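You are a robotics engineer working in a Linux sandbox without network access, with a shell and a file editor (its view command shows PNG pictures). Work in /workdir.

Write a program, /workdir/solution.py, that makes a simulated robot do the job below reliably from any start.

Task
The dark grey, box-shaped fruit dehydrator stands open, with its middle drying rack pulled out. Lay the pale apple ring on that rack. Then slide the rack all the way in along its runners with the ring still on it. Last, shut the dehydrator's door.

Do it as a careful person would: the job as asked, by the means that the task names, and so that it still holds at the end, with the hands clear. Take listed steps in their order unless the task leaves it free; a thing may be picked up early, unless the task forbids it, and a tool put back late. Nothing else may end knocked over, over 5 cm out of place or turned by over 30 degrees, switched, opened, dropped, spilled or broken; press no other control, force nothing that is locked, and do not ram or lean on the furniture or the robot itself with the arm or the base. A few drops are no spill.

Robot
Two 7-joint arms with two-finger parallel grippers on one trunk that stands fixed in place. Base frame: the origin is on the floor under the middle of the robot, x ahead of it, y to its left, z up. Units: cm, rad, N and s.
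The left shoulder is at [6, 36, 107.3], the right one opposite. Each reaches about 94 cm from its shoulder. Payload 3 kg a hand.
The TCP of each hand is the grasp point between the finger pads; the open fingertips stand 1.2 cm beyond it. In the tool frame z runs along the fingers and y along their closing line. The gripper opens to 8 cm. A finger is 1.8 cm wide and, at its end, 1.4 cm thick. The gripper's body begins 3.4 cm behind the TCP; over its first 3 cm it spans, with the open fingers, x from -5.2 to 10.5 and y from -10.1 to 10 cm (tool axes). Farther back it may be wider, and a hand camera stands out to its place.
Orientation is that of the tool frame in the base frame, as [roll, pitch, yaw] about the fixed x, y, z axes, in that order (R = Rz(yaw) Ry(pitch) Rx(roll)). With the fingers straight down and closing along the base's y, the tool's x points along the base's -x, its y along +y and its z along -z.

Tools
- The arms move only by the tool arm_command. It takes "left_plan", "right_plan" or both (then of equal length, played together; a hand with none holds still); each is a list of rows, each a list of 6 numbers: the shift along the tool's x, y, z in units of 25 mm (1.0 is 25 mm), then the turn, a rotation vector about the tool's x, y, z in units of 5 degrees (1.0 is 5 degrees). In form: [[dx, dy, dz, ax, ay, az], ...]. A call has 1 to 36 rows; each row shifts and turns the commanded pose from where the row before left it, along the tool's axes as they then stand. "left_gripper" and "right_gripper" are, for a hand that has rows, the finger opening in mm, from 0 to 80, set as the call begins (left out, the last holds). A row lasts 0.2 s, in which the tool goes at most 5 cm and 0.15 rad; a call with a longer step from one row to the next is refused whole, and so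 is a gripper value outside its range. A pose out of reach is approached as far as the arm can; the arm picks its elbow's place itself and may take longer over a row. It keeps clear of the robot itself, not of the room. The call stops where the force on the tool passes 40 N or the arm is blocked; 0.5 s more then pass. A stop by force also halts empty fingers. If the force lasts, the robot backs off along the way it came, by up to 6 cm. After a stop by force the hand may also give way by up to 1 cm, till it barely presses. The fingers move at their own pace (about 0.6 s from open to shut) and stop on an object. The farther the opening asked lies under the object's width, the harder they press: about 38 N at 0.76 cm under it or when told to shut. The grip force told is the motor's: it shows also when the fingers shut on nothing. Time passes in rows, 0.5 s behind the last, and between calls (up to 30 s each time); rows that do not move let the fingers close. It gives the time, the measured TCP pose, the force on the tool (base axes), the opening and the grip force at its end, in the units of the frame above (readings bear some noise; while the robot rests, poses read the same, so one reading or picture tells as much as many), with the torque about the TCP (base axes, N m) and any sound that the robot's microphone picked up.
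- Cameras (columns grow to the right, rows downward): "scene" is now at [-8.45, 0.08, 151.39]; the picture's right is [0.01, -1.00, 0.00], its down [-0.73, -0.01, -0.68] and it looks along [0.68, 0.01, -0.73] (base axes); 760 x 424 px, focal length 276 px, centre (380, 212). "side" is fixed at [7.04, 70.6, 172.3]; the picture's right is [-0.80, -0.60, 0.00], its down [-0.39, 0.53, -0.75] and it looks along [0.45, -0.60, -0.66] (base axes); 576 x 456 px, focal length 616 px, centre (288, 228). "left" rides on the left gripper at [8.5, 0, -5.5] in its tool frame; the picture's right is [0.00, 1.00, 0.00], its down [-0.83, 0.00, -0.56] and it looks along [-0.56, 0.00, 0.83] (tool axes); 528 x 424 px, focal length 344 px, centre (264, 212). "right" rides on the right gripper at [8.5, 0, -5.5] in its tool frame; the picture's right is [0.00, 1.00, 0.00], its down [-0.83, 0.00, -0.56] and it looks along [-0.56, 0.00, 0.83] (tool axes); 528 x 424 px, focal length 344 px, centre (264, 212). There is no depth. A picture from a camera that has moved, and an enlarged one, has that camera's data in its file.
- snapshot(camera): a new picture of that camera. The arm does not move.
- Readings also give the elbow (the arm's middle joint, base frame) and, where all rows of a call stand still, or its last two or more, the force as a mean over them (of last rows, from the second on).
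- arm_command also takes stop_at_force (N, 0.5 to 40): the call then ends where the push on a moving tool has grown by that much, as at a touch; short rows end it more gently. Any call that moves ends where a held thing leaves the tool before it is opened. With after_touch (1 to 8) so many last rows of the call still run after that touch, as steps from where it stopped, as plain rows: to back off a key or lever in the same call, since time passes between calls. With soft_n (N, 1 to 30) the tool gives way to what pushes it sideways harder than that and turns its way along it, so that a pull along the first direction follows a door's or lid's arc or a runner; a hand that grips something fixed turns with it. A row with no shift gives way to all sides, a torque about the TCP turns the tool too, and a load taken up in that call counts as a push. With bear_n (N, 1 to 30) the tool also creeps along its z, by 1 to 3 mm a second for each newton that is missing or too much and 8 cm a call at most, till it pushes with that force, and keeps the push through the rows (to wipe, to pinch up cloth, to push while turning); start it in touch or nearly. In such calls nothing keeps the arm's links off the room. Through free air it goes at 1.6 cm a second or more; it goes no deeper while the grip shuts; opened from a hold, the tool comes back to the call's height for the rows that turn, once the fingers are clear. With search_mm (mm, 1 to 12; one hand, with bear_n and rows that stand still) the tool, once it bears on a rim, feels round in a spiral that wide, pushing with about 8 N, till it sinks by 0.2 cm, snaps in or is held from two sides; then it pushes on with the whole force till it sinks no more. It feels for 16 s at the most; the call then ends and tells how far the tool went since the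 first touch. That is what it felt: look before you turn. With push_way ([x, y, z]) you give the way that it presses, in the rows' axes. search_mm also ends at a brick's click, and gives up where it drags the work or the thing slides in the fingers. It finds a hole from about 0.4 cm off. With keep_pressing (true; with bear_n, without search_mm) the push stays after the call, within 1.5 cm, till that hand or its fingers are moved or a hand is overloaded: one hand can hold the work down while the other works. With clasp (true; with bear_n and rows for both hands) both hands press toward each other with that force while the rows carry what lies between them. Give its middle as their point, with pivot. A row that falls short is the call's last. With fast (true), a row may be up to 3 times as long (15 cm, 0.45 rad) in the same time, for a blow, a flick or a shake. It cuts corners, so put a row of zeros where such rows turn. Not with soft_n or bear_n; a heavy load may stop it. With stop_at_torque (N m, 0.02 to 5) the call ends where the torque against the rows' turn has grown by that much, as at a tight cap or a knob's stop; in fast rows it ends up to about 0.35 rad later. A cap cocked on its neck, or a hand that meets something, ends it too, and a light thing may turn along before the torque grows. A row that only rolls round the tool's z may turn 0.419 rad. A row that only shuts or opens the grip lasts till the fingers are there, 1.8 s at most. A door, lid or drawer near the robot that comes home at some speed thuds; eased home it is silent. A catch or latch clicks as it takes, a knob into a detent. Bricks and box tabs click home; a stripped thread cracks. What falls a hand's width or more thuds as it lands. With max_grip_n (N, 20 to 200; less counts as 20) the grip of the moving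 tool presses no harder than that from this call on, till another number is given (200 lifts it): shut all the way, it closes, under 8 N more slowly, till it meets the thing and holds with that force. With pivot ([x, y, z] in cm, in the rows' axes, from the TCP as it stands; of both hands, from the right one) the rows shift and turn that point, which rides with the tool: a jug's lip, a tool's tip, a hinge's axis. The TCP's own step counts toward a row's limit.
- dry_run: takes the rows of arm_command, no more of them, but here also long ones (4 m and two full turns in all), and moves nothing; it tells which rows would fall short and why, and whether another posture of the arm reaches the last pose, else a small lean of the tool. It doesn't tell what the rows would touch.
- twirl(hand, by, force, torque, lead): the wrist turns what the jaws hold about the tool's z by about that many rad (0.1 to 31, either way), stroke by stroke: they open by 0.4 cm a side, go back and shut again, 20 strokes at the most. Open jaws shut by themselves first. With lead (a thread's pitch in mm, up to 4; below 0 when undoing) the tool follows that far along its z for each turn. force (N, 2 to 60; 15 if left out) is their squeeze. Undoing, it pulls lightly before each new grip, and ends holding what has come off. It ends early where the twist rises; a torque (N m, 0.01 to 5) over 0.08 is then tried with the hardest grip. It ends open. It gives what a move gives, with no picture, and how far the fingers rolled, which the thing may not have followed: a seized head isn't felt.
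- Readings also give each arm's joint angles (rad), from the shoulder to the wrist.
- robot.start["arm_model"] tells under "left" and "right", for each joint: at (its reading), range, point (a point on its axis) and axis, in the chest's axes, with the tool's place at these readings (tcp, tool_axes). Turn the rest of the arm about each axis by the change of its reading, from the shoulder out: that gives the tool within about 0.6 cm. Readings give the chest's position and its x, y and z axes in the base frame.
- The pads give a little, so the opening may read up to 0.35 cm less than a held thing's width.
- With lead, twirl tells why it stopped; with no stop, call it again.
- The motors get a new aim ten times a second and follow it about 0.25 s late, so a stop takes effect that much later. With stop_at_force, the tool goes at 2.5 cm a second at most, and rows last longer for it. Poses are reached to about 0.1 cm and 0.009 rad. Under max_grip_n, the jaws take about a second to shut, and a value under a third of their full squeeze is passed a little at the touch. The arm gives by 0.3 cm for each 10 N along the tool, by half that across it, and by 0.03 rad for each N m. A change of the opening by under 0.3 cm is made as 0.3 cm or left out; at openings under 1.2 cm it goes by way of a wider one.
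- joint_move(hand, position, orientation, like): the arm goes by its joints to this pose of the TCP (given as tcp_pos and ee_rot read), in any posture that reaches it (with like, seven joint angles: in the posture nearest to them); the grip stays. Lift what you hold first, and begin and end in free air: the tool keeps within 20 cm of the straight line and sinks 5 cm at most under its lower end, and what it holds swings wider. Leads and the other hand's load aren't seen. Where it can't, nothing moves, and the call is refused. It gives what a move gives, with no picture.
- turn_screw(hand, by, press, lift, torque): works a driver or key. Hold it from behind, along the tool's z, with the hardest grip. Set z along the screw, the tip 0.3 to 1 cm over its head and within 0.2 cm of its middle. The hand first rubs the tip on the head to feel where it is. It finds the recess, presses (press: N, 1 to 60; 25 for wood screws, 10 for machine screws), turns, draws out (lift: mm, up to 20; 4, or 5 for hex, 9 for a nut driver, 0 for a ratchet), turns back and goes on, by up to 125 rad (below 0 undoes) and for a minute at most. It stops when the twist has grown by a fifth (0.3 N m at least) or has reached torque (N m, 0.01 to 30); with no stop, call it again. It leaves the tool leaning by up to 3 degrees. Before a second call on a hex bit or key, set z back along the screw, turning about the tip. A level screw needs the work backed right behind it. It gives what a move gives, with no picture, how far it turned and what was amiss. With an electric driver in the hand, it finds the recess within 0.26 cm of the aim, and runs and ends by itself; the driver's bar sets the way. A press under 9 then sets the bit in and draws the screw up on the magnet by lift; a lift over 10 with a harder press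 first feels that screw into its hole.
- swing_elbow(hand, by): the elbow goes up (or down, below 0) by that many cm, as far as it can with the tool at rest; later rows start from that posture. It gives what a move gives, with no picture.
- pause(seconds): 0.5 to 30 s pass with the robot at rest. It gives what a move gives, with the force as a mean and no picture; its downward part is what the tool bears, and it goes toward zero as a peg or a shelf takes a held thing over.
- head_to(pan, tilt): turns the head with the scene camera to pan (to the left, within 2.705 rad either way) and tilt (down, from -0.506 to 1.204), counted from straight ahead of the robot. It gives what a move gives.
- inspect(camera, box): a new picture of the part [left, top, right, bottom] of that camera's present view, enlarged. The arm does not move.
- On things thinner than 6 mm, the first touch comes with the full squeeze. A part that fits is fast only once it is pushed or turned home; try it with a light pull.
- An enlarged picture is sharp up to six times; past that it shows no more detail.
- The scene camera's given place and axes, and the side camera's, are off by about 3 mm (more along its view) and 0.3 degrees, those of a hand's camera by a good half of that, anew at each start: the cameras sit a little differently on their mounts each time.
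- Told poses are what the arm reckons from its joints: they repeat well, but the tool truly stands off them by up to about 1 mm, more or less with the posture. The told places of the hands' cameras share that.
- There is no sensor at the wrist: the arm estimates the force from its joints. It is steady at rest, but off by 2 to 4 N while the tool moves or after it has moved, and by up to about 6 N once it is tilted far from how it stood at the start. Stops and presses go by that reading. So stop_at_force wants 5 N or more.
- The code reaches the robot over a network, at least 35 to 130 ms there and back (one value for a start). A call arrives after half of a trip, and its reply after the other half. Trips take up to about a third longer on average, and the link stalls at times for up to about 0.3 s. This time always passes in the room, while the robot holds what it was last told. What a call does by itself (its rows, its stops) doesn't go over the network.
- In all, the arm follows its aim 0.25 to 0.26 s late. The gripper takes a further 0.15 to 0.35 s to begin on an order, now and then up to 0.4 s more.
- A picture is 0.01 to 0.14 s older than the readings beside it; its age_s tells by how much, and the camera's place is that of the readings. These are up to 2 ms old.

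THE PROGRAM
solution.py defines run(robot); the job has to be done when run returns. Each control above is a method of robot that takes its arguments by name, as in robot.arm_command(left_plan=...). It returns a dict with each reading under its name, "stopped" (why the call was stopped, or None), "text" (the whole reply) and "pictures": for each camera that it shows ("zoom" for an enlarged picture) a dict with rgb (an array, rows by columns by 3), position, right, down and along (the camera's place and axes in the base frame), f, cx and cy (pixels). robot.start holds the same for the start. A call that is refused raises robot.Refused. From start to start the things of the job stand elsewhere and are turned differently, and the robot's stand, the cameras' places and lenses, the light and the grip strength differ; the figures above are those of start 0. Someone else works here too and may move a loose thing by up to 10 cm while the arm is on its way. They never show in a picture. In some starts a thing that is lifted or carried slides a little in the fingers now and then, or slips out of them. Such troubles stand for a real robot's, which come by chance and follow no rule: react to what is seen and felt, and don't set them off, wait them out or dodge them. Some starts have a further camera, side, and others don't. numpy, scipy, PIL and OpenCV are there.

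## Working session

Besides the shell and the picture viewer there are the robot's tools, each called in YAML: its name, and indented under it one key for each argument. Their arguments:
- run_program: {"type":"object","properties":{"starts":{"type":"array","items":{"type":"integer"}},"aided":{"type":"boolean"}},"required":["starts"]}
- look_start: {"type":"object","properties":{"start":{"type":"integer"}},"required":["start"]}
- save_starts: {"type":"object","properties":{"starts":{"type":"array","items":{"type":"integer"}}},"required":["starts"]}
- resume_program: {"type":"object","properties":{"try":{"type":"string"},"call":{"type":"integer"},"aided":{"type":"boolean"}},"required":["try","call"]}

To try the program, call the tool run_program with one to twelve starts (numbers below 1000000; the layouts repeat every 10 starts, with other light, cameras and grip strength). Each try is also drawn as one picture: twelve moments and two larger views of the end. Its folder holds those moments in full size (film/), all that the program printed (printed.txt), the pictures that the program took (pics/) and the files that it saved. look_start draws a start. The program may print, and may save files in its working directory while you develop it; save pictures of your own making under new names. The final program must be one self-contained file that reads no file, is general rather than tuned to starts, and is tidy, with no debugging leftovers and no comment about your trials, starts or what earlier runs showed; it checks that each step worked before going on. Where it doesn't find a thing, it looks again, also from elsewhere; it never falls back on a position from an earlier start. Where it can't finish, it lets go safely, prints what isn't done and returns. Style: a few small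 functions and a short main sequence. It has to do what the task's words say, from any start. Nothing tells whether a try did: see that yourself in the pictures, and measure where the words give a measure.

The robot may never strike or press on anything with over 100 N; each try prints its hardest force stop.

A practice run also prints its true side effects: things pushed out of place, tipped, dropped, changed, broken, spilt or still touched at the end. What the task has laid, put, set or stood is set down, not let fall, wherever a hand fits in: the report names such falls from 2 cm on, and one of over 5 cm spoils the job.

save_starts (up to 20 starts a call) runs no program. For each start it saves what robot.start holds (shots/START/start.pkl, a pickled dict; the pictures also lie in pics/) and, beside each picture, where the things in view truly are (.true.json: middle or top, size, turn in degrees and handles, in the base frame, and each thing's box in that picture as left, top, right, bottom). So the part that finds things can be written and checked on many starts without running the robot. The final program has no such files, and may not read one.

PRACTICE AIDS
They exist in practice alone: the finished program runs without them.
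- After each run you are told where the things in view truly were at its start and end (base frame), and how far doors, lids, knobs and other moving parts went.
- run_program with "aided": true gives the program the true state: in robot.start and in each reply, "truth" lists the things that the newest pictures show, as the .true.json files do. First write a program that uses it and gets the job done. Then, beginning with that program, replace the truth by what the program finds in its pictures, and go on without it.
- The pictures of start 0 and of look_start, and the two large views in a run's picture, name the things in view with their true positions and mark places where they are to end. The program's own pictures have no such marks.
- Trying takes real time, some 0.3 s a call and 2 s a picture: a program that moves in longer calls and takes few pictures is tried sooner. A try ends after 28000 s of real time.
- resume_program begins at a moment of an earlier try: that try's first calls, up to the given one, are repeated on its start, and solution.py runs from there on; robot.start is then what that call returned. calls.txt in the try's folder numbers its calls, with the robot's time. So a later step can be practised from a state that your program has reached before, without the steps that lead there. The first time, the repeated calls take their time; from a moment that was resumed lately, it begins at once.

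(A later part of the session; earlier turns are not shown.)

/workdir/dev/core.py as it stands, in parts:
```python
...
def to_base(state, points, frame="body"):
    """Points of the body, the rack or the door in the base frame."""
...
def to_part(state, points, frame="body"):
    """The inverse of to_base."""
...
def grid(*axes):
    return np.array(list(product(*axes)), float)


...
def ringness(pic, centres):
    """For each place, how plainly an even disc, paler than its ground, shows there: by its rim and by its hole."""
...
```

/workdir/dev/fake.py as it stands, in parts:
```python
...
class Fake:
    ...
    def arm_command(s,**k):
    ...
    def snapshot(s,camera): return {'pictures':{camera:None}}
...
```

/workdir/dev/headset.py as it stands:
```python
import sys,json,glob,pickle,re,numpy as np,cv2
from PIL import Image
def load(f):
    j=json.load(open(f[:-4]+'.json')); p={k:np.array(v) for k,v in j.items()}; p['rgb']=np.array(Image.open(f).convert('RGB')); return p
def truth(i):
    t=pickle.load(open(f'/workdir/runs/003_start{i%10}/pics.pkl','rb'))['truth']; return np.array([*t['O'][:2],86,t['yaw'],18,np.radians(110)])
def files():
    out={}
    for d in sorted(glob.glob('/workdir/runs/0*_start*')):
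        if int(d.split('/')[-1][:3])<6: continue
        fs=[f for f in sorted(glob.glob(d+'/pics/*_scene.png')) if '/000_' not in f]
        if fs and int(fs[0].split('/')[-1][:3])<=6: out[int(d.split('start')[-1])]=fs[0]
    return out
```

View /tmp/m.png

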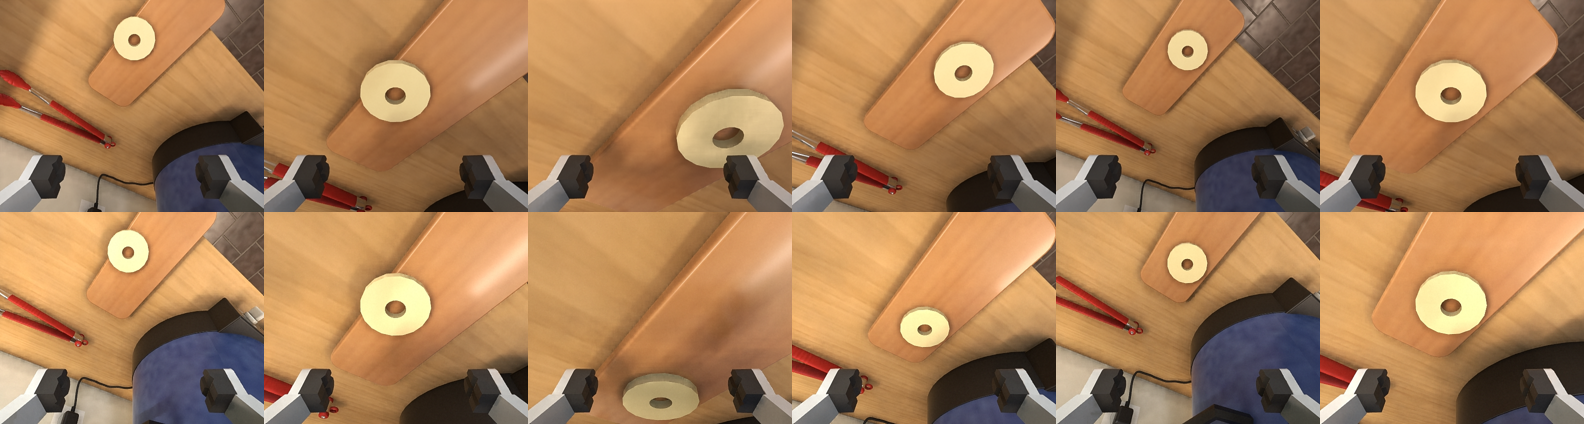

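run_program:
  starts: [100,211,322,433,544,655,766,877,988,1099,20345,777773]

```text
start 100: the program ran to its end; ended at 226 s after 57 calls; force stops 0; side effects: none; picture: runs/026_start100/film.png
truly, at the start (base frame, cm): apple ring middle [62.0, 42.3, 87.7], turned 180.0 degrees; middle drying tray top [55.0, -5.0, 96.4], turned 180.0 degrees; middle drying tray middle [56.3, -5.0, 96.2], slid to 18.0 (shut 0.0, open 20.0); dehydrator door middle [43.9, 14.5, 98.0], turned to 110.0 degrees (shut 0.0, open 110.0); dehydrator dial middle [57.4, -14.0, 113.2], turned to 0.0 degrees (shut 0.0, open 150.0); top drying tray middle [74.3, -5.0, 103.2], slid to 0.0 (shut 0.0, open 20.0); fruit dehydrator middle [75.2, -5.0, 101.5], turned -90.0 degrees; apple ring board middle [62.0, 45.3, 86.7], turned 180.0 degrees; tongs middle [86.5, 41.4, 87.5], turned -90.0 degrees
truly, at the end (base frame, cm): apple ring middle [66.3, -4.4, 96.7], turned 129.0 degrees; middle drying tray top [73.0, -5.0, 96.4], turned 180.0 degrees; middle drying tray middle [74.3, -5.0, 96.2], slid to 0.0 (shut 0.0, open 20.0); dehydrator door middle [59.3, -5.2, 98.0], turned to 0.0 degrees (shut 0.0, open 110.0)
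truly, parts that move: middle drying tray slides from 0 (shut) to 200 (open) mm: 180 at the start, -0 to 180 on the way, 0 at the end; dehydrator door turns from 0 (shut) to 110 (open) degrees: 110 at the start, 0 to 110 on the way, 0 at the end; dehydrator dial turns from 0 (shut) to 150 (open) degrees: 0 at the start, 0 to 0 on the way, 0 at the end; top drying tray slides from 0 (shut) to 200 (open) mm: 0 at the start, 0 to 0 on the way, 0 at the end; steriliser thermostat turns from 0 (shut) to 160 (open) degrees: 0 at the start, 0 to 0 on the way, 0 at the end; bottom drying tray slides from 0 (shut) to 200 (open) mm: 0 at the start, 0 to 0 on the way, 0 at the end

start 211: the program ran to its end; ended at 231 s after 59 calls; force stops 0; side effects: none; picture: runs/026_start211/film.png
truly, at the start (base frame, cm): apple ring middle [77.0, 25.8, 87.7], turned 180.0 degrees; middle drying tray top [70.0, -25.0, 96.4], turned -180.0 degrees; middle drying tray middle [71.3, -25.0, 96.2], slid to 18.0 (shut 0.0, open 20.0); dehydrator door middle [58.9, -5.5, 98.0], turned to 110.0 degrees (shut 0.0, open 110.0); dehydrator dial middle [72.4, -34.0, 113.2], turned to 0.0 degrees (shut 0.0, open 150.0); top drying tray middle [89.3, -25.0, 103.2], slid to 0.0 (shut 0.0, open 20.0); fruit dehydrator middle [90.2, -25.0, 101.5], turned -90.0 degrees
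truly, at the end (base frame, cm): apple ring middle [81.3, -20.8, 96.7], turned 130.0 degrees; middle drying tray top [88.0, -25.0, 96.4], turned -180.0 degrees; middle drying tray middle [89.3, -25.0, 96.2], slid to 0.0 (shut 0.0, open 20.0); dehydrator door middle [74.3, -25.2, 98.0], turned to 0.0 degrees (shut 0.0, open 110.0)
truly, parts that move: middle drying tray slides from 0 (shut) to 200 (open) mm: 180 at the start, -0 to 180 on the way, 0 at the end; dehydrator door turns from 0 (shut) to 110 (open) degrees: 110 at the start, 0 to 110 on the way, 0 at the end; dehydrator dial turns from 0 (shut) to 150 (open) degrees: 0 at the start, 0 to 0 on the way, 0 at the end; top drying tray slides from 0 (shut) to 200 (open) mm: 0 at the start, 0 to 0 on the way, 0 at the end; steriliser thermostat turns from 0 (shut) to 160 (open) degrees: 0 at the start, 0 to 0 on the way, 0 at the end; bottom drying tray slides from 0 (shut) to 200 (open) mm: 0 at the start, 0 to 0 on the way, 0 at the end

start 322: the program ran to its end; ended at 232 s after 57 calls; force stops 0; side effects: none; picture: runs/026_start322/film.png
truly, at the start (base frame, cm): apple ring middle [62.0, 52.0, 87.7], turned 180.0 degrees; middle drying tray top [55.0, 0.0, 96.4], turned 180.0 degrees; middle drying tray middle [56.3, 0.0, 96.2], slid to 18.0 (shut 0.0, open 20.0); dehydrator door middle [44.0, 19.5, 98.0], turned to 110.0 degrees (shut 0.0, open 110.0); dehydrator dial middle [57.4, -9.0, 113.2], turned to 0.0 degrees (shut 0.0, open 150.0); fruit dehydrator middle [75.2, 0.0, 101.5], turned -90.0 degrees; top drying tray middle [74.3, 0.0, 103.2], slid to 0.0 (shut 0.0, open 20.0); bottom drying tray middle [74.3, 0.0, 89.2], slid to 0.0 (shut 0.0, open 20.0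); apple ring board middle [62.0, 55.0, 86.7], turned 180.0 degrees
truly, at the end (base frame, cm): apple ring middle [66.3, 1.6, 96.7], turned 128.0 degrees; middle drying tray top [73.0, 0.0, 96.4], turned 180.0 degrees; middle drying tray middle [74.3, 0.0, 96.2], slid to 0.0 (shut 0.0, open 20.0); dehydrator door middle [59.3, -0.2, 98.0], turned to 0.0 degrees (shut 0.0, open 110.0)
truly, parts that move: middle drying tray slides from 0 (shut) to 200 (open) mm: 180 at the start, -0 to 180 on the way, 0 at the end; dehydrator door turns from 0 (shut) to 110 (open) degrees: 110 at the start, 0 to 110 on the way, 0 at the end; dehydrator dial turns from 0 (shut) to 150 (open) degrees: 0 at the start, 0 to 0 on the way, 0 at the end; top drying tray slides from 0 (shut) to 200 (open) mm: 0 at the start, 0 to 0 on the way, 0 at the end; bottom drying tray slides from 0 (shut) to 200 (open) mm: 0 at the start, 0 to 0 on the way, 0 at the end; steriliser thermostat turns from 0 (shut) to 160 (open) degrees: 0 at the start, 0 to 0 on the way, 0 at the end

start 433: the program ran to its end; ended at 264 s after 66 calls; force stops 0; side effects: none; picture: runs/026_start433/film.png
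truly, at the start (base frame, cm): apple ring middle [62.0, 35.9, 87.7], turned 180.0 degrees; middle drying tray top [55.0, 0.0, 96.4], turned -180.0 degrees; middle drying tray middle [56.3, 0.0, 96.2], slid to 18.0 (shut 0.0, open 20.0); dehydrator door middle [43.9, 19.5, 98.0], turned to 110.0 degrees (shut 0.0, open 110.0); dehydrator dial middle [57.4, -9.0, 113.2], turned to 0.0 degrees (shut 0.0, open 150.0); top drying tray middle [74.3, 0.0, 103.2], slid to 0.0 (shut 0.0, open 20.0); fruit dehydrator middle [75.2, 0.0, 101.5], turned -90.0 degrees; apple ring board middle [62.0, 38.9, 86.7], turned 180.0 degrees
truly, at the end (base frame, cm): apple ring middle [66.6, 2.1, 96.7], turned 130.0 degrees; middle drying tray top [73.0, 0.0, 96.4], turned -180.0 degrees; middle drying tray middle [74.3, 0.0, 96.2], slid to 0.0 (shut 0.0, open 20.0); dehydrator door middle [59.3, -0.2, 98.0], turned to 0.0 degrees (shut 0.0, open 110.0)
truly, parts that move: middle drying tray slides from 0 (shut) to 200 (open) mm: 180 at the start, -0 to 180 on the way, 0 at the end; dehydrator door turns from 0 (shut) to 110 (open) degrees: 110 at the start, 0 to 110 on the way, 0 at the end; dehydrator dial turns from 0 (shut) to 150 (open) degrees: 0 at the start, 0 to 0 on the way, 0 at the end; top drying tray slides from 0 (shut) to 200 (open) mm: 0 at the start, 0 to 0 on the way, 0 at the end; steriliser thermostat turns from 0 (shut) to 160 (open) degrees: 0 at the start, 0 to 0 on the way, 0 at the end; bottom drying tray slides from 0 (shut) to 200 (open) mm: 0 at the start, 0 to 0 on the way, 0 at the end

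start 544: the program ran to its end; ended at 235 s after 58 calls; force stops 0; side effects: none; picture: runs/026_start544/film.png
truly, at the start (base frame, cm): apple ring middle [62.0, 42.9, 87.7], turned 180.0 degrees; middle drying tray top [55.0, -5.0, 96.4], turned 180.0 degrees; middle drying tray middle [56.3, -5.0, 96.2], slid to 18.0 (shut 0.0, open 20.0); dehydrator door middle [43.9, 14.5, 98.0], turned to 110.0 degrees (shut 0.0, open 110.0); dehydrator dial middle [57.4, -14.0, 113.2], turned to 0.0 degrees (shut 0.0, open 150.0); top drying tray middle [74.3, -5.0, 103.2], slid to 0.0 (shut 0.0, open 20.0); fruit dehydrator middle [75.2, -5.0, 101.5], turned -90.0 degrees; bottom drying tray middle [74.3, -5.0, 89.2], slid to 0.0 (shut 0.0, open 20.0)
truly, at the end (base frame, cm): apple ring middle [66.6, -4.2, 96.7], turned 132.0 degrees; middle drying tray top [73.0, -5.0, 96.4], turned 180.0 degrees; middle drying tray middle [74.3, -5.0, 96.2], slid to 0.0 (shut 0.0, open 20.0); dehydrator door middle [59.3, -5.2, 98.0], turned to 0.0 degrees (shut 0.0, open 110.0)
truly, parts that move: middle drying tray slides from 0 (shut) to 200 (open) mm: 180 at the start, -0 to 180 on the way, 0 at the end; dehydrator door turns from 0 (shut) to 110 (open) degrees: 110 at the start, 0 to 110 on the way, 0 at the end; dehydrator dial turns from 0 (shut) to 150 (open) degrees: 0 at the start, 0 to 0 on the way, 0 at the end; top drying tray slides from 0 (shut) to 200 (open) mm: 0 at the start, 0 to 0 on the way, 0 at the end; bottom drying tray slides from 0 (shut) to 200 (open) mm: 0 at the start, 0 to 0 on the way, 0 at the end; steriliser thermostat turns from 0 (shut) to 160 (open) degrees: 0 at the start, 0 to 0 on the way, 0 at the end

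start 655: the program ran to its end; ended at 289 s after 72 calls; force stops 0; side effects: none; picture: runs/026_start655/film.png
truly, at the start (base frame, cm): apple ring middle [62.0, 41.1, 87.7], turned 180.0 degrees; middle drying tray top [55.0, 10.0, 96.4], turned -180.0 degrees; middle drying tray middle [56.3, 10.0, 96.2], slid to 18.0 (shut 0.0, open 20.0); dehydrator door middle [43.9, 29.5, 98.0], turned to 110.0 degrees (shut 0.0, open 110.0); dehydrator dial middle [57.4, 1.0, 113.2], turned to 0.0 degrees (shut 0.0, open 150.0); top drying tray middle [74.3, 10.0, 103.2], slid to 0.0 (shut 0.0, open 20.0); apple ring board middle [62.0, 44.1, 86.7], turned 180.0 degrees; fruit dehydrator middle [75.2, 10.0, 101.5], turned -90.0 degrees; bottom drying tray middle [74.3, 10.0, 89.2], slid to 0.0 (shut 0.0, open 20.0)
truly, at the end (base frame, cm): apple ring middle [66.5, 10.9, 96.7], turned -142.0 degrees; middle drying tray middle [74.3, 10.0, 96.2], slid to 0.0 (shut 0.0, open 20.0); dehydrator door middle [59.3, 9.8, 98.0], turned to 0.0 degrees (shut 0.0, open 110.0)
truly, parts that move: middle drying tray slides from 0 (shut) to 200 (open) mm: 180 at the start, -0 to 180 on the way, 0 at the end; dehydrator door turns from 0 (shut) to 110 (open) degrees: 110 at the start, 0 to 110 on the way, 0 at the end; dehydrator dial turns from 0 (shut) to 150 (open) degrees: 0 at the start, 0 to 0 on the way, 0 at the end; top drying tray slides from 0 (shut) to 200 (open) mm: 0 at the start, 0 to 0 on the way, 0 at the end; bottom drying tray slides from 0 (shut) to 200 (open) mm: 0 at the start, 0 to 0 on the way, 0 at the end

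start 766: the program ran to its end; ended at 233 s after 57 calls; force stops 0; side effects: none; picture: runs/026_start766/film.png
truly, at the start (base frame, cm): apple ring middle [47.3, 47.5, 87.7], turned -135.0 degrees; middle drying tray top [67.2, 17.7, 96.4], turned -135.0 degrees; middle drying tray middle [68.1, 18.6, 96.2], slid to 18.0 (shut 0.0, open 20.0); dehydrator door middle [45.6, 23.7, 98.0], turned to 110.0 degrees (shut 0.0, open 110.0); dehydrator dial middle [75.2, 13.0, 113.2], turned to 0.0 degrees (shut 0.0, open 150.0); apple ring board middle [45.2, 49.6, 86.7], turned -135.0 degrees; top drying tray middle [80.8, 31.3, 103.2], slid to 0.0 (shut 0.0, open 20.0); fruit dehydrator middle [81.5, 32.0, 101.5], turned -45.0 degrees
truly, at the end (base frame, cm): apple ring middle [74.4, 26.1, 96.7], turned -135.0 degrees; middle drying tray top [79.9, 30.4, 96.4], turned -135.0 degrees; middle drying tray middle [80.8, 31.3, 96.2], slid to 0.0 (shut 0.0, open 20.0); dehydrator door middle [70.3, 20.5, 98.0], turned to 0.0 degrees (shut 0.0, open 110.0)
truly, parts that move: middle drying tray slides from 0 (shut) to 200 (open) mm: 180 at the start, -0 to 180 on the way, 0 at the end; dehydrator door turns from 0 (shut) to 110 (open) degrees: 110 at the start, 0 to 110 on the way, 0 at the end; dehydrator dial turns from 0 (shut) to 150 (open) degrees: 0 at the start, 0 to 0 on the way, 0 at the end; top drying tray slides from 0 (shut) to 200 (open) mm: 0 at the start, 0 to 0 on the way, 0 at the end; bottom drying tray slides from 0 (shut) to 200 (open) mm: 0 at the start, 0 to 0 on the way, 0 at the end

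start 877: the program ran to its end; ended at 230 s after 57 calls; force stops 0; side effects: none; picture: runs/026_start877/film.png
truly, at the start (base frame, cm): apple ring middle [62.0, 56.4, 87.7], turned 180.0 degrees; middle drying tray top [55.0, 0.0, 96.4], turned -180.0 degrees; middle drying tray middle [56.3, 0.0, 96.2], slid to 18.0 (shut 0.0, open 20.0); dehydrator door middle [43.9, 19.5, 98.0], turned to 110.0 degrees (shut 0.0, open 110.0); dehydrator dial middle [57.4, -9.0, 113.2], turned to 0.0 degrees (shut 0.0, open 150.0); top drying tray middle [74.3, 0.0, 103.2], slid to 0.0 (shut 0.0, open 20.0); fruit dehydrator middle [75.2, 0.0, 101.5], turned -90.0 degrees; apple ring board middle [62.0, 59.4, 86.7], turned 180.0 degrees
truly, at the end (base frame, cm): apple ring middle [66.2, 1.9, 96.7], turned 127.0 degrees; middle drying tray top [73.0, 0.0, 96.4], turned -180.0 degrees; middle drying tray middle [74.3, 0.0, 96.2], slid to 0.0 (shut 0.0, open 20.0); dehydrator door middle [59.3, -0.2, 98.0], turned to 0.0 degrees (shut 0.0, open 110.0)
truly, parts that move: middle drying tray slides from 0 (shut) to 200 (open) mm: 180 at the start, -0 to 180 on the way, 0 at the end; dehydrator door turns from 0 (shut) to 110 (open) degrees: 110 at the start, 0 to 110 on the way, 0 at the end; dehydrator dial turns from 0 (shut) to 150 (open) degrees: 0 at the start, 0 to 0 on the way, 0 at the end; top drying tray slides from 0 (shut) to 200 (open) mm: 0 at the start, 0 to 0 on the way, 0 at the end; steriliser thermostat turns from 0 (shut) to 160 (open) degrees: 0 at the start, 0 to 0 on the way, 0 at the end; bottom drying tray slides from 0 (shut) to 200 (open) mm: 0 at the start, 0 to 0 on the way, 0 at the end

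start 988: the program ran to its end; ended at 239 s after 58 calls; force stops 0; side effects: none; picture: runs/026_start988/film.png
truly, at the start (base frame, cm): apple ring middle [47.4, 50.3, 87.7], turned -135.0 degrees; middle drying tray top [67.2, 10.6, 96.4], turned -135.0 degrees; middle drying tray middle [68.1, 11.5, 96.2], slid to 18.0 (shut 0.0, open 20.0); dehydrator door middle [45.6, 16.6, 98.0], turned to 110.0 degrees (shut 0.0, open 110.0); dehydrator dial middle [75.2, 6.0, 113.2], turned to 0.0 degrees (shut 0.0, open 150.0); fruit dehydrator middle [81.5, 24.9, 101.5], turned -45.0 degrees; top drying tray middle [80.8, 24.3, 103.2], slid to 0.0 (shut 0.0, open 20.0); apple ring board middle [45.3, 52.4, 86.7], turned -135.0 degrees
truly, at the end (base frame, cm): apple ring middle [81.1, 14.0, 96.7], turned 179.0 degrees; middle drying tray top [79.9, 23.4, 96.4], turned -135.0 degrees; middle drying tray middle [80.8, 24.3, 96.2], slid to 0.0 (shut 0.0, open 20.0); dehydrator door middle [70.3, 13.5, 98.0], turned to 0.0 degrees (shut 0.0, open 110.0); steriliser lid middle [19.8, 86.3, 115.0], turned -45.0 degrees
truly, parts that move: middle drying tray slides from 0 (shut) to 200 (open) mm: 180 at the start, -0 to 180 on the way, 0 at the end; dehydrator door turns from 0 (shut) to 110 (open) degrees: 110 at the start, 0 to 110 on the way, 0 at the end; dehydrator dial turns from 0 (shut) to 150 (open) degrees: 0 at the start, 0 to 0 on the way, 0 at the end; top drying tray slides from 0 (shut) to 200 (open) mm: 0 at the start, 0 to 0 on the way, 0 at the end; bottom drying tray slides from 0 (shut) to 200 (open) mm: 0 at the start, 0 to 0 on the way, 0 at the end; steriliser thermostat turns from 0 (shut) to 160 (open) degrees: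 0 at the start, 0 to 0 on the way, 0 at the end

start 1099: the program ran to its end; ended at 241 s after 61 calls; force stops 0; side effects: none; picture: runs/026_start1099/film.png
truly, at the start (base frame, cm): apple ring middle [84.0, 17.0, 87.7], turned 180.0 degrees; middle drying tray top [70.0, -25.0, 96.4], turned 180.0 degrees; middle drying tray middle [71.3, -25.0, 96.2], slid to 18.0 (shut 0.0, open 20.0); dehydrator door middle [58.9, -5.5, 98.0], turned to 110.0 degrees (shut 0.0, open 110.0); dehydrator dial middle [72.4, -34.0, 113.2], turned to 0.0 degrees (shut 0.0, open 150.0); top drying tray middle [89.3, -25.0, 103.2], slid to 0.0 (shut 0.0, open 20.0); fruit dehydrator middle [90.2, -25.0, 101.5], turned -90.0 degrees
truly, at the end (base frame, cm): apple ring middle [81.6, -22.7, 96.7], turned 138.0 degrees; middle drying tray top [88.0, -25.0, 96.4], turned 180.0 degrees; middle drying tray middle [89.3, -25.0, 96.2], slid to 0.0 (shut 0.0, open 20.0); dehydrator door middle [74.2, -25.2, 98.0], turned to 0.0 degrees (shut 0.0, open 110.0)
truly, parts that move: middle drying tray slides from 0 (shut) to 200 (open) mm: 180 at the start, -0 to 180 on the way, 0 at the end; dehydrator door turns from 0 (shut) to 110 (open) degrees: 110 at the start, 0 to 110 on the way, 0 at the end; dehydrator dial turns from 0 (shut) to 150 (open) degrees: 0 at the start, 0 to 0 on the way, 0 at the end; top drying tray slides from 0 (shut) to 200 (open) mm: 0 at the start, 0 to 0 on the way, 0 at the end; bottom drying tray slides from 0 (shut) to 200 (open) mm: 0 at the start, 0 to 0 on the way, 0 at the end; steriliser thermostat turns from 0 (shut) to 160 (open) degrees: 0 at the start, 0 to 0 on the way, 0 at the end

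start 20345: the program ran to its end; ended at 247 s after 63 calls; force stops 0; side effects: none; picture: runs/026_start20345/film.png
truly, at the start (base frame, cm): apple ring middle [62.0, 41.1, 87.7], turned 180.0 degrees; middle drying tray top [55.0, 10.0, 96.4], turned 180.0 degrees; middle drying tray middle [56.3, 10.0, 96.2], slid to 18.0 (shut 0.0, open 20.0); dehydrator door middle [44.0, 29.5, 98.0], turned to 110.0 degrees (shut 0.0, open 110.0); dehydrator dial middle [57.4, 1.0, 113.2], turned to 0.0 degrees (shut 0.0, open 150.0); top drying tray middle [74.3, 10.0, 103.2], slid to 0.0 (shut 0.0, open 20.0); fruit dehydrator middle [75.3, 10.0, 101.5], turned -90.0 degrees; apple ring board middle [62.0, 44.1, 86.7], turned 180.0 degrees
truly, at the end (base frame, cm): apple ring middle [66.4, 10.9, 96.7], turned 155.0 degrees; middle drying tray middle [74.3, 10.0, 96.2], slid to 0.0 (shut 0.0, open 20.0); dehydrator door middle [59.3, 9.8, 98.0], turned to 0.0 degrees (shut 0.0, open 110.0)
truly, parts that move: middle drying tray slides from 0 (shut) to 200 (open) mm: 180 at the start, -0 to 180 on the way, 0 at the end; dehydrator door turns from 0 (shut) to 110 (open) degrees: 110 at the start, 0 to 110 on the way, 0 at the end; dehydrator dial turns from 0 (shut) to 150 (open) degrees: 0 at the start, 0 to 0 on the way, 0 at the end; top drying tray slides from 0 (shut) to 200 (open) mm: 0 at the start, 0 to 0 on the way, 0 at the end; bottom drying tray slides from 0 (shut) to 200 (open) mm: 0 at the start, 0 to 0 on the way, 0 at the end

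start 777773: the program ran to its end; ended at 254 s after 66 calls; force stops 0; side effects: none; picture: runs/026_start777773/film.png
truly, at the start (base frame, cm): apple ring middle [62.0, 35.9, 87.7], turned 180.0 degrees; middle drying tray top [55.0, 0.0, 96.4], turned 180.0 degrees; middle drying tray middle [56.3, 0.0, 96.2], slid to 18.0 (shut 0.0, open 20.0); dehydrator door middle [44.0, 19.5, 98.0], turned to 110.0 degrees (shut 0.0, open 110.0); dehydrator dial middle [57.4, -9.0, 113.2], turned to 0.0 degrees (shut 0.0, open 150.0); top drying tray middle [74.3, 0.0, 103.2], slid to 0.0 (shut 0.0, open 20.0); fruit dehydrator middle [75.2, 0.0, 101.5], turned -90.0 degrees; apple ring board middle [62.0, 38.9, 86.7], turned 180.0 degrees; bottom drying tray middle [74.3, 0.0, 89.2], slid to 0.0 (shut 0.0, open 20.0)
truly, at the end (base frame, cm): apple ring middle [66.5, 0.6, 96.7], turned 117.0 degrees; middle drying tray top [73.0, 0.0, 96.4], turned 180.0 degrees; middle drying tray middle [74.3, 0.0, 96.2], slid to 0.0 (shut 0.0, open 20.0); dehydrator door middle [59.3, -0.2, 98.0], turned to 0.0 degrees (shut 0.0, open 110.0)
truly, parts that move: middle drying tray slides from 0 (shut) to 200 (open) mm: 180 at the start, -0 to 180 on the way, 0 at the end; dehydrator door turns from 0 (shut) to 110 (open) degrees: 110 at the start, 0 to 110 on the way, 0 at the end; dehydrator dial turns from 0 (shut) to 150 (open) degrees: 0 at the start, 0 to 0 on the way, 0 at the end; top drying tray slides from 0 (shut) to 200 (open) mm: 0 at the start, 0 to 0 on the way, 0 at the end; bottom drying tray slides from 0 (shut) to 200 (open) mm: 0 at the start, 0 to 0 on the way, 0 at the end; steriliser thermostat turns from 0 (shut) to 160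 (open) degrees: 0 at the start, 0 to 0 on the way, 0 at the end
```

```bash
cd /workdir && for d in runs/026_start*; do echo ${d##*start} $(wc -c < $d/printed.txt) $(awk '{print substr($4,1,1)}' $d/calls.txt | tr -d '\n'); done; python3 - <<'E'
from PIL import Image, ImageDraw; import glob
rows=[]
for r,s in ((26,433),(26,655),(26,777773),(26,988),(25,86)):
    fs=[f for f in sorted(glob.glob(f'runs/0{r}_start{s}/pics/*.png')) if '/000_' not in f and 'scene' not in f]
    rows.append((s,fs[1:9]))
W,H=198,159
im=Image.new('RGB',(W*8,H*len(rows))); d=ImageDraw.Draw(im)
for j,(s,fs) in enumerate(rows):
    for i,f in enumerate(fs): im.paste(Image.open(f).resize((W,H)),(i*W,j*H)); d.text((i*W+2,j*H+2),f"{s} {f.split('/')[-1][:-4]}",fill=(0,255,255))
im.save('/tmp/m.png')
E
```

```text
100 0 aahsasahsasasasaaaaaaaaaaasaasaaaaaaaasaaaaaaasaaaaaaaasa
1099 0 aahsasahsasasasaaaaaaaaaaasaasajsaaaaaaasajaaaaaasajaaaaaaasa
20345 0 aahsasahsasajsasasasaaaaaaaaaaasaasaaaaaaaasajaaaaaasaaaaaaaasa
211 0 aahsasahsasasasaaaaaaaaaaasaasaaaaaaaasaaaaaaasajsaaaaaaasa
322 0 aahsasahsasasasaaaaaaaaaaasaasaaaaaaaasaaaaaaasaaaaaaaasa
433 0 aahsasahsasasasasaasasasaaaaaaaaaaasaasaaaaaaaasaaaaaaasaaaaaaaasa
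544 0 aahsasahsasasasaaaaaaaaaaasaasaaaaaaaasaaaaaaasajaaaaaaasa
655 0 aahsasahsasajasasasasaasasasaaaaaaaaaaasaasaaaaaaaasajaaaaaasajaaaaaaasa
766 0 aahsasahsasasasaaaaaaaaaaasaasaaaaaaaasaaaaaaasaaaaaaaasa
777773 0 aahsasahsasasasasaasasasaaaaaaaaaaasaasaaaaaaaasaaaaaaasaaaaaaaasa
877 0 aahsasahsasasasaaaaaaaaaaasaasaaaaaaaasaaaaaaasaaaaaaaasa
988 0 aahsasahsasasasaaaaaaaaaaaasaasaaaaaaaasaaaaaaasaaaaaaaasa
```

View /tmp/m.png

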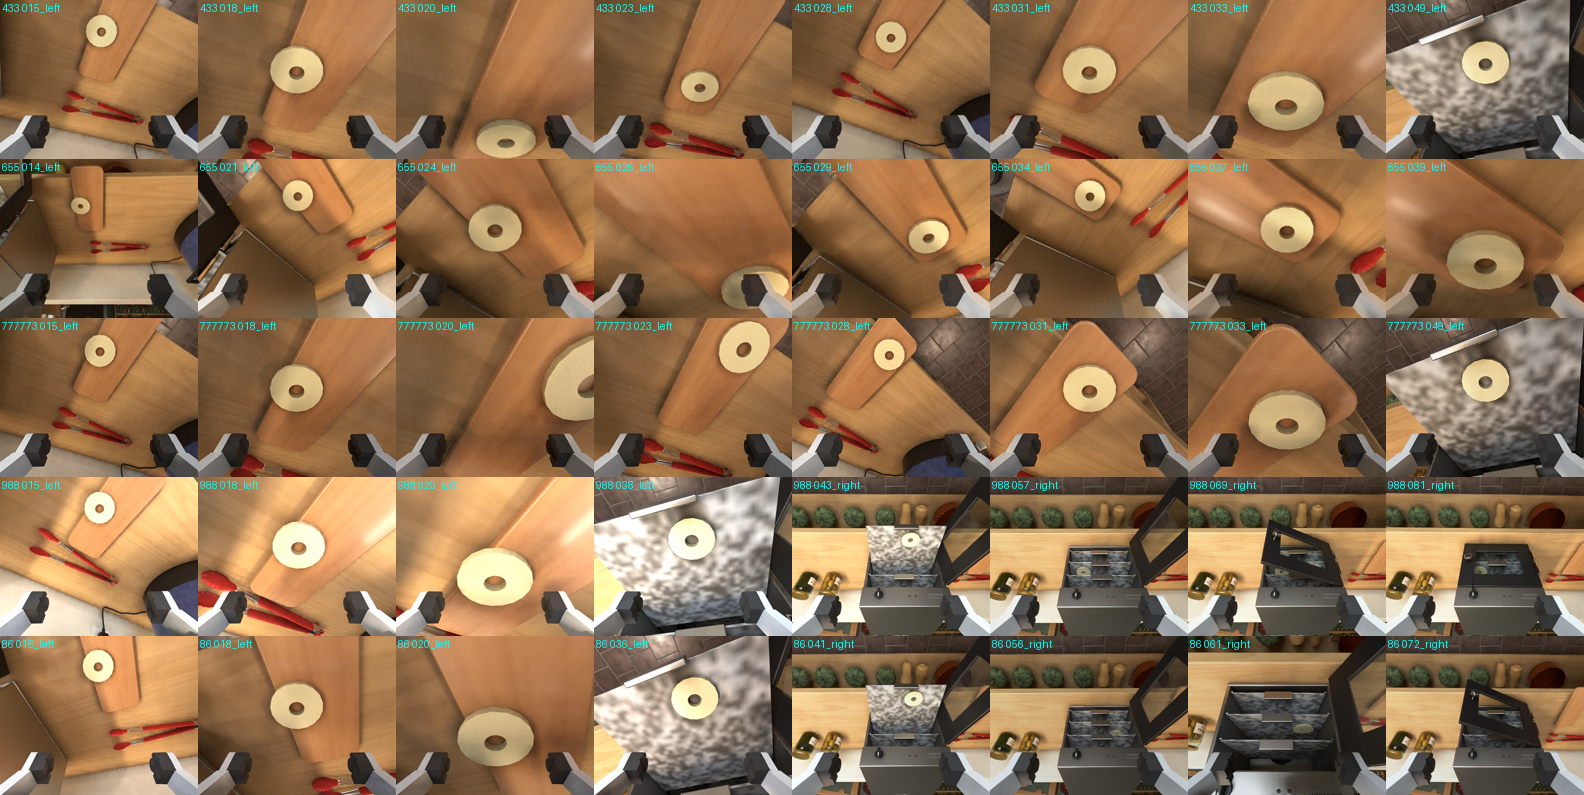

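```bash
cd /workdir && sed -n 14,42p runs/026_start988/calls.txt | tr '\n' ';'; echo; ls runs/026_start988/film; python3 - <<'E'
import sys,glob; sys.path.insert(0,'dev')
from headset import *; import core as C
np.set_printoptions(suppress=True,precision=1)
for r,s,fs in (('026',988,[('038_left',18),('043_right',18),('057_right',0)]),('025',86,[('036_left',18),('041_right',18),('056_right',0),('061_right',0)])):
    for f,out in fs:
        t=truth(s); t[4]=out; p=load(f'runs/{r}_start{s}/pics/{f}.png')
        c=C.to_base(t,C.grid(np.arange(5,26,.3),np.arange(-11,11.1,.3),[C.RACK_TOP]),'rack'); q=C.ringness(p,c)[0]
        print(s,f,C.to_part(t,c[q.argmax()],'rack'),round(float(q.max()),1))
E
```

```text
14 51.3 s arm_command;15 51.4 s snapshot;16 53.0 s arm_command;17 55.2 s arm_command;18 56.1 s arm_command;19 58.7 s arm_command;20 59.6 s arm_command;21 61.4 s arm_command;22 64.1 s arm_command;23 67.5 s arm_command;24 69.3 s arm_command;25 71.7 s arm_command;26 73.9 s arm_command;27 76.2 s arm_command;28 76.3 s snapshot;29 83.1 s arm_command;30 89.1 s arm_command;31 89.2 s snapshot;32 94.9 s arm_command;33 104.3 s arm_command;34 106.8 s arm_command;35 115.3 s arm_command;36 121.1 s arm_command;37 123.0 s arm_command;38 131.0 s arm_command;39 137.0 s arm_command;40 137.2 s snapshot;41 143.3 s arm_command;42 152.5 s arm_command;
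00_0s.png
01_8s.png
02_27s.png
03_48s.png
04_64s.png
05_76s.png
06_95s.png
07_115s.png
08_143s.png
09_172s.png
10_217s.png
11_239s.png
988 038_left [ 8.3  2.2 10.4] 3.4
988 043_right [ 8.3  2.2 10.4] 4.9
988 057_right [ 8.6 -7.4 10.4] 6.2
86 036_left [ 8.6  3.4 10.4] 5.0
86 041_right [ 8.   2.8 10.4] 9.0
86 056_right [ 9.8  7.6 10.4] 1.6
86 061_right [11.6  7.6 10.4] 6.3
```

View /workdir/runs/026_start988/film.png

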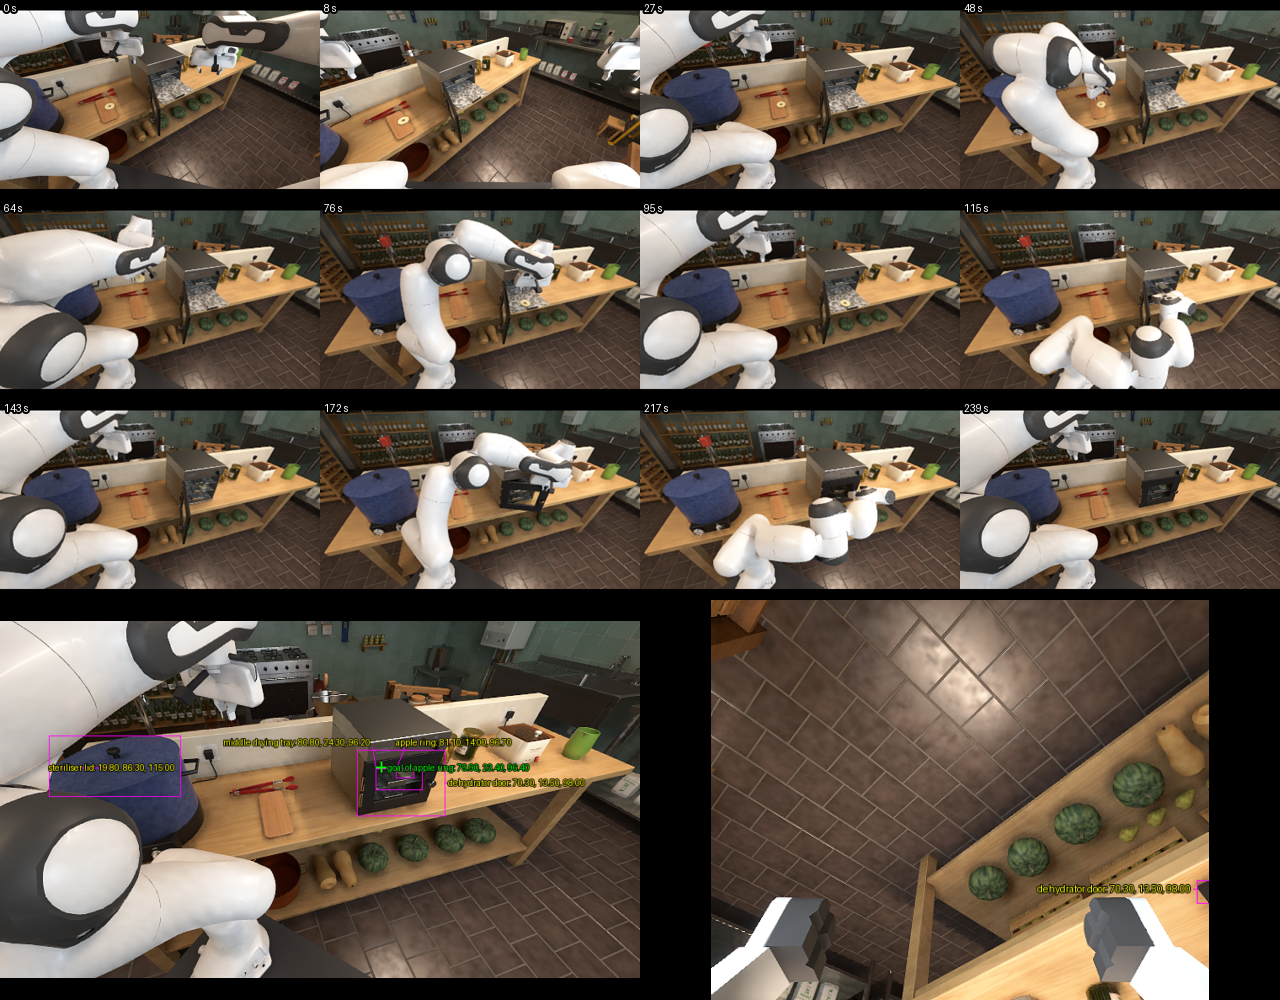

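```bash
cd /workdir && cmp solution.py final_solution.py && cat > solution.py <<'E'
def run(robot):
    r = robot.start
    print(r["left_tcp_pos"], r["right_tcp_pos"])
    for cam in ("right", "left", "scene"):
        t = robot.snapshot(camera=cam).get("truth")
        print(cam, [x for x in (t or []) if "apple ring" == x.get("name")] if isinstance(t, list) else t)
E
```

```text
(no output)
```

resume_program:
  try: "026_start988"
  call: 33
  aided: true

```text
start 988: the program ran to its end; ended at 105 s after 3 calls; force stops 0; side effects: none; picture: runs/027_start988/film.png
truly, at the start (base frame, cm): apple ring middle [47.4, 50.3, 87.7], turned -135.0 degrees; middle drying tray top [67.2, 10.6, 96.4], turned -135.0 degrees; middle drying tray middle [68.1, 11.5, 96.2], slid to 18.0 (shut 0.0, open 20.0); dehydrator door middle [45.6, 16.6, 98.0], turned to 110.0 degrees (shut 0.0, open 110.0); dehydrator dial middle [75.2, 6.0, 113.2], turned to 0.0 degrees (shut 0.0, open 150.0); fruit dehydrator middle [81.5, 24.9, 101.5], turned -45.0 degrees; top drying tray middle [80.8, 24.3, 103.2], slid to 0.0 (shut 0.0, open 20.0); apple ring board middle [45.3, 52.4, 86.7], turned -135.0 degrees
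truly, at the end (base frame, cm): apple ring middle [61.1, 7.3, 96.7], turned 177.0 degrees; middle drying tray top [67.2, 10.6, 96.4], turned -135.0 degrees; middle drying tray middle [68.1, 11.5, 96.2], slid to 18.0 (shut 0.0, open 20.0); dehydrator door middle [45.6, 16.6, 98.0], turned to 110.0 degrees (shut 0.0, open 110.0); dehydrator dial middle [75.2, 6.0, 113.2], turned to 0.0 degrees (shut 0.0, open 150.0); top drying tray middle [80.8, 24.3, 103.2], slid to 0.0 (shut 0.0, open 20.0); fruit dehydrator middle [81.5, 24.9, 101.5], turned -45.0 degrees; bottom drying tray middle [80.8, 24.3, 89.2], slid to 0.0 (shut 0.0, open 20.0)
truly, parts that move: middle drying tray slides from 0 (shut) to 200 (open) mm: 180 at the start, 180 to 180 on the way, 180 at the end; dehydrator door turns from 0 (shut) to 110 (open) degrees: 110 at the start, 110 to 110 on the way, 110 at the end; dehydrator dial turns from 0 (shut) to 150 (open) degrees: 0 at the start, 0 to 0 on the way, 0 at the end; top drying tray slides from 0 (shut) to 200 (open) mm: 0 at the start, 0 to 0 on the way, 0 at the end; bottom drying tray slides from 0 (shut) to 200 (open) mm: 0 at the start, 0 to 0 on the way, 0 at the end; steriliser thermostat turns from 0 (shut) to 160 (open) degrees: 0 at the start, 0 to 0 on the way, 0 at the end
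[54.79, -1.75, 113.73] [31.8, -49.86, 129.84]
right [{'name': 'apple ring', 'centre': [61.1, 7.3, 96.7], 'size': [6.6, 6.6, 0.7], 'yaw': 177.0, 'tilt': 0, 'foot_top_z': [96.4, 97.1]}]
left [{'name': 'apple ring', 'centre': [61.1, 7.3, 96.7], 'size': [6.6, 6.6, 0.7], 'yaw': 177.0, 'tilt': 0, 'foot_top_z': [96.4, 97.1]}]
scene [{'name': 'apple ring', 'centre': [61.1, 7.3, 96.7], 'size': [6.6, 6.6, 0.7], 'yaw': 177.0, 'tilt': 0, 'foot_top_z': [96.4, 97.1]}]
```

resume_program:
  try: "026_start988"
  call: 34
  aided: true

```text
start 988: the program ran to its end; ended at 107 s after 3 calls; force stops 0; side effects: none; picture: runs/028_start988/film.png
truly, at the start (base frame, cm): apple ring middle [47.4, 50.3, 87.7], turned -135.0 degrees; middle drying tray top [67.2, 10.6, 96.4], turned -135.0 degrees; middle drying tray middle [68.1, 11.5, 96.2], slid to 18.0 (shut 0.0, open 20.0); dehydrator door middle [45.6, 16.6, 98.0], turned to 110.0 degrees (shut 0.0, open 110.0); dehydrator dial middle [75.2, 6.0, 113.2], turned to 0.0 degrees (shut 0.0, open 150.0); fruit dehydrator middle [81.5, 24.9, 101.5], turned -45.0 degrees; top drying tray middle [80.8, 24.3, 103.2], slid to 0.0 (shut 0.0, open 20.0); apple ring board middle [45.3, 52.4, 86.7], turned -135.0 degrees
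truly, at the end (base frame, cm): apple ring middle [61.1, 7.3, 96.7], turned 177.0 degrees; middle drying tray top [67.2, 10.6, 96.4], turned -135.0 degrees; middle drying tray middle [68.1, 11.5, 96.2], slid to 18.0 (shut 0.0, open 20.0); dehydrator door middle [45.6, 16.6, 98.0], turned to 110.0 degrees (shut 0.0, open 110.0); dehydrator dial middle [75.2, 6.0, 113.2], turned to 0.0 degrees (shut 0.0, open 150.0); top drying tray middle [80.8, 24.3, 103.2], slid to 0.0 (shut 0.0, open 20.0); bottom drying tray middle [80.8, 24.3, 89.2], slid to 0.0 (shut 0.0, open 20.0); fruit dehydrator middle [81.5, 24.9, 101.5], turned -45.0 degrees
truly, parts that move: middle drying tray slides from 0 (shut) to 200 (open) mm: 180 at the start, 180 to 180 on the way, 180 at the end; dehydrator door turns from 0 (shut) to 110 (open) degrees: 110 at the start, 110 to 110 on the way, 110 at the end; dehydrator dial turns from 0 (shut) to 150 (open) degrees: 0 at the start, 0 to 0 on the way, 0 at the end; top drying tray slides from 0 (shut) to 200 (open) mm: 0 at the start, 0 to 0 on the way, 0 at the end; bottom drying tray slides from 0 (shut) to 200 (open) mm: 0 at the start, 0 to 0 on the way, 0 at the end
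[54.94, -1.79, 97.64] [31.82, -49.88, 129.82]
right [{'name': 'apple ring', 'centre': [61.1, 7.3, 96.7], 'size': [6.6, 6.6, 0.7], 'yaw': 177.0, 'tilt': 0, 'foot_top_z': [96.4, 97.1]}]
left [{'name': 'apple ring', 'centre': [61.1, 7.3, 96.7], 'size': [6.6, 6.6, 0.7], 'yaw': 177.0, 'tilt': 0, 'foot_top_z': [96.4, 97.1]}]
scene [{'name': 'apple ring', 'centre': [61.1, 7.3, 96.7], 'size': [6.6, 6.6, 0.7], 'yaw': 177.0, 'tilt': 0, 'foot_top_z': [96.4, 97.1]}]
```

```bash
cd /workdir && cp final_solution.py solution.py && md5sum solution.py runs/026_start988/solution.py runs/025_start80/solution.py
```

```text
f340d72f830bccd5d5822db5b0a45d87  solution.py
f340d72f830bccd5d5822db5b0a45d87  runs/026_start988/solution.py
f340d72f830bccd5d5822db5b0a45d87  runs/025_start80/solution.py
```

```bash
cd /workdir && cat > solution.py <<'E'
import numpy as np
from scipy.spatial.transform import Rotation
def run(robot):
    r = robot.start
    for k in range(14):
        R = Rotation.from_euler("xyz", r["left_ee_rot"]).as_matrix()
        d = R.T @ np.array([.7071, .7071, 0]) * .5 / 2.5
        r = robot.arm_command(left_plan=[[*d.tolist(), 0, 0, 0]] * 3, stop_at_force=12)
        t = {x["name"]: x for x in robot.snapshot(camera="right")["truth"]}
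        print(r["left_tcp_pos"], r["left_ft_force"], r["stopped"], t.get("apple ring", {}).get("centre"), t.get("middle drying tray", {}).get("centre"))
E
```

```text
(no output)
```

resume_program:
  try: "026_start988"
  call: 34
  aided: true

```text
start 988: the program ran to its end; ended at 126 s after 28 calls; force stops 0; side effects: none; picture: runs/029_start988/film.png
truly, at the start (base frame, cm): apple ring middle [47.4, 50.3, 87.7], turned -135.0 degrees; middle drying tray top [67.2, 10.6, 96.4], turned -135.0 degrees; middle drying tray middle [68.1, 11.5, 96.2], slid to 18.0 (shut 0.0, open 20.0); dehydrator door middle [45.6, 16.6, 98.0], turned to 110.0 degrees (shut 0.0, open 110.0); dehydrator dial middle [75.2, 6.0, 113.2], turned to 0.0 degrees (shut 0.0, open 150.0); fruit dehydrator middle [81.5, 24.9, 101.5], turned -45.0 degrees; top drying tray middle [80.8, 24.3, 103.2], slid to 0.0 (shut 0.0, open 20.0); apple ring board middle [45.3, 52.4, 86.7], turned -135.0 degrees
truly, at the end (base frame, cm): apple ring middle [80.8, 13.6, 96.7], turned 179.0 degrees; middle drying tray middle [80.5, 24.0, 96.2], slid to 0.43 (shut 0.0, open 20.0); dehydrator door middle [45.6, 16.6, 98.0], turned to 110.0 degrees (shut 0.0, open 110.0); top drying tray middle [80.8, 24.3, 103.2], slid to 0.0 (shut 0.0, open 20.0); dehydrator dial middle [75.2, 6.0, 113.2], turned to 0.0 degrees (shut 0.0, open 150.0); bottom drying tray middle [80.8, 24.3, 89.2], slid to 0.0 (shut 0.0, open 20.0); fruit dehydrator middle [81.5, 24.9, 101.5], turned -45.0 degrees
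truly, parts that move: middle drying tray slides from 0 (shut) to 200 (open) mm: 180 at the start, 4.3 to 180 on the way, 4.3 at the end; dehydrator door turns from 0 (shut) to 110 (open) degrees: 110 at the start, 110 to 110 on the way, 110 at the end; dehydrator dial turns from 0 (shut) to 150 (open) degrees: 0 at the start, 0 to 0 on the way, 0 at the end; top drying tray slides from 0 (shut) to 200 (open) mm: 0 at the start, 0 to 0 on the way, 0 at the end; bottom drying tray slides from 0 (shut) to 200 (open) mm: 0 at the start, 0 to 0 on the way, 0 at the end
[55.99, -0.7, 97.64] [-1.0, 0.4, 1.1] None [68.3, 1.2, 96.7] [68.1, 11.5, 96.2]
[57.03, 0.25, 97.63] [-0.1, -0.4, -0.8] None [68.3, 1.2, 96.7] [68.1, 11.5, 96.2]
[58.09, 1.35, 97.66] [-3.8, 0.8, -0.6] None [69.2, 2.0, 96.7] [68.9, 12.3, 96.2]
[59.18, 2.4, 97.69] [-1.6, 0.2, -0.9] None [70.2, 3.1, 96.7] [70.0, 13.4, 96.2]
[60.18, 3.43, 97.69] [-1.5, 0.1, 0.7] None [71.2, 4.1, 96.7] [71.0, 14.4, 96.2]
[61.28, 4.46, 97.63] [-1.8, -1.1, -0.4] None [72.3, 5.2, 96.7] [72.1, 15.5, 96.2]
[62.25, 5.54, 97.67] [-2.0, -1.4, 0.5] None [73.3, 6.2, 96.7] [73.1, 16.5, 96.2]
[63.36, 6.59, 97.67] [-3.3, -1.4, -0.2] None [74.4, 7.3, 96.7] [74.1, 17.6, 96.2]
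[64.4, 7.58, 97.68] [-2.4, -1.6, -0.1] None [75.4, 8.3, 96.7] [75.2, 18.6, 96.2]
[65.47, 8.64, 97.67] [-2.3, 0.6, -0.9] None [76.5, 9.4, 96.7] [76.2, 19.7, 96.2]
[66.52, 9.7, 97.69] [-1.5, -1.2, 1.2] None [77.6, 10.4, 96.7] [77.3, 20.8, 96.2]
[67.61, 10.79, 97.61] [-1.3, -1.6, 0.9] None [78.6, 11.5, 96.7] [78.4, 21.8, 96.2]
[68.58, 11.82, 97.69] [0.7, -0.8, -0.5] None [79.6, 12.5, 96.7] [79.4, 22.8, 96.2]
[69.69, 12.91, 97.64] [-0.4, -0.4, 0.4] None [80.8, 13.6, 96.7] [80.5, 24.0, 96.2]
```

```bash
cd /workdir && cp final_solution.py solution.py && md5sum solution.py
```

```text
f340d72f830bccd5d5822db5b0a45d87  solution.py
```

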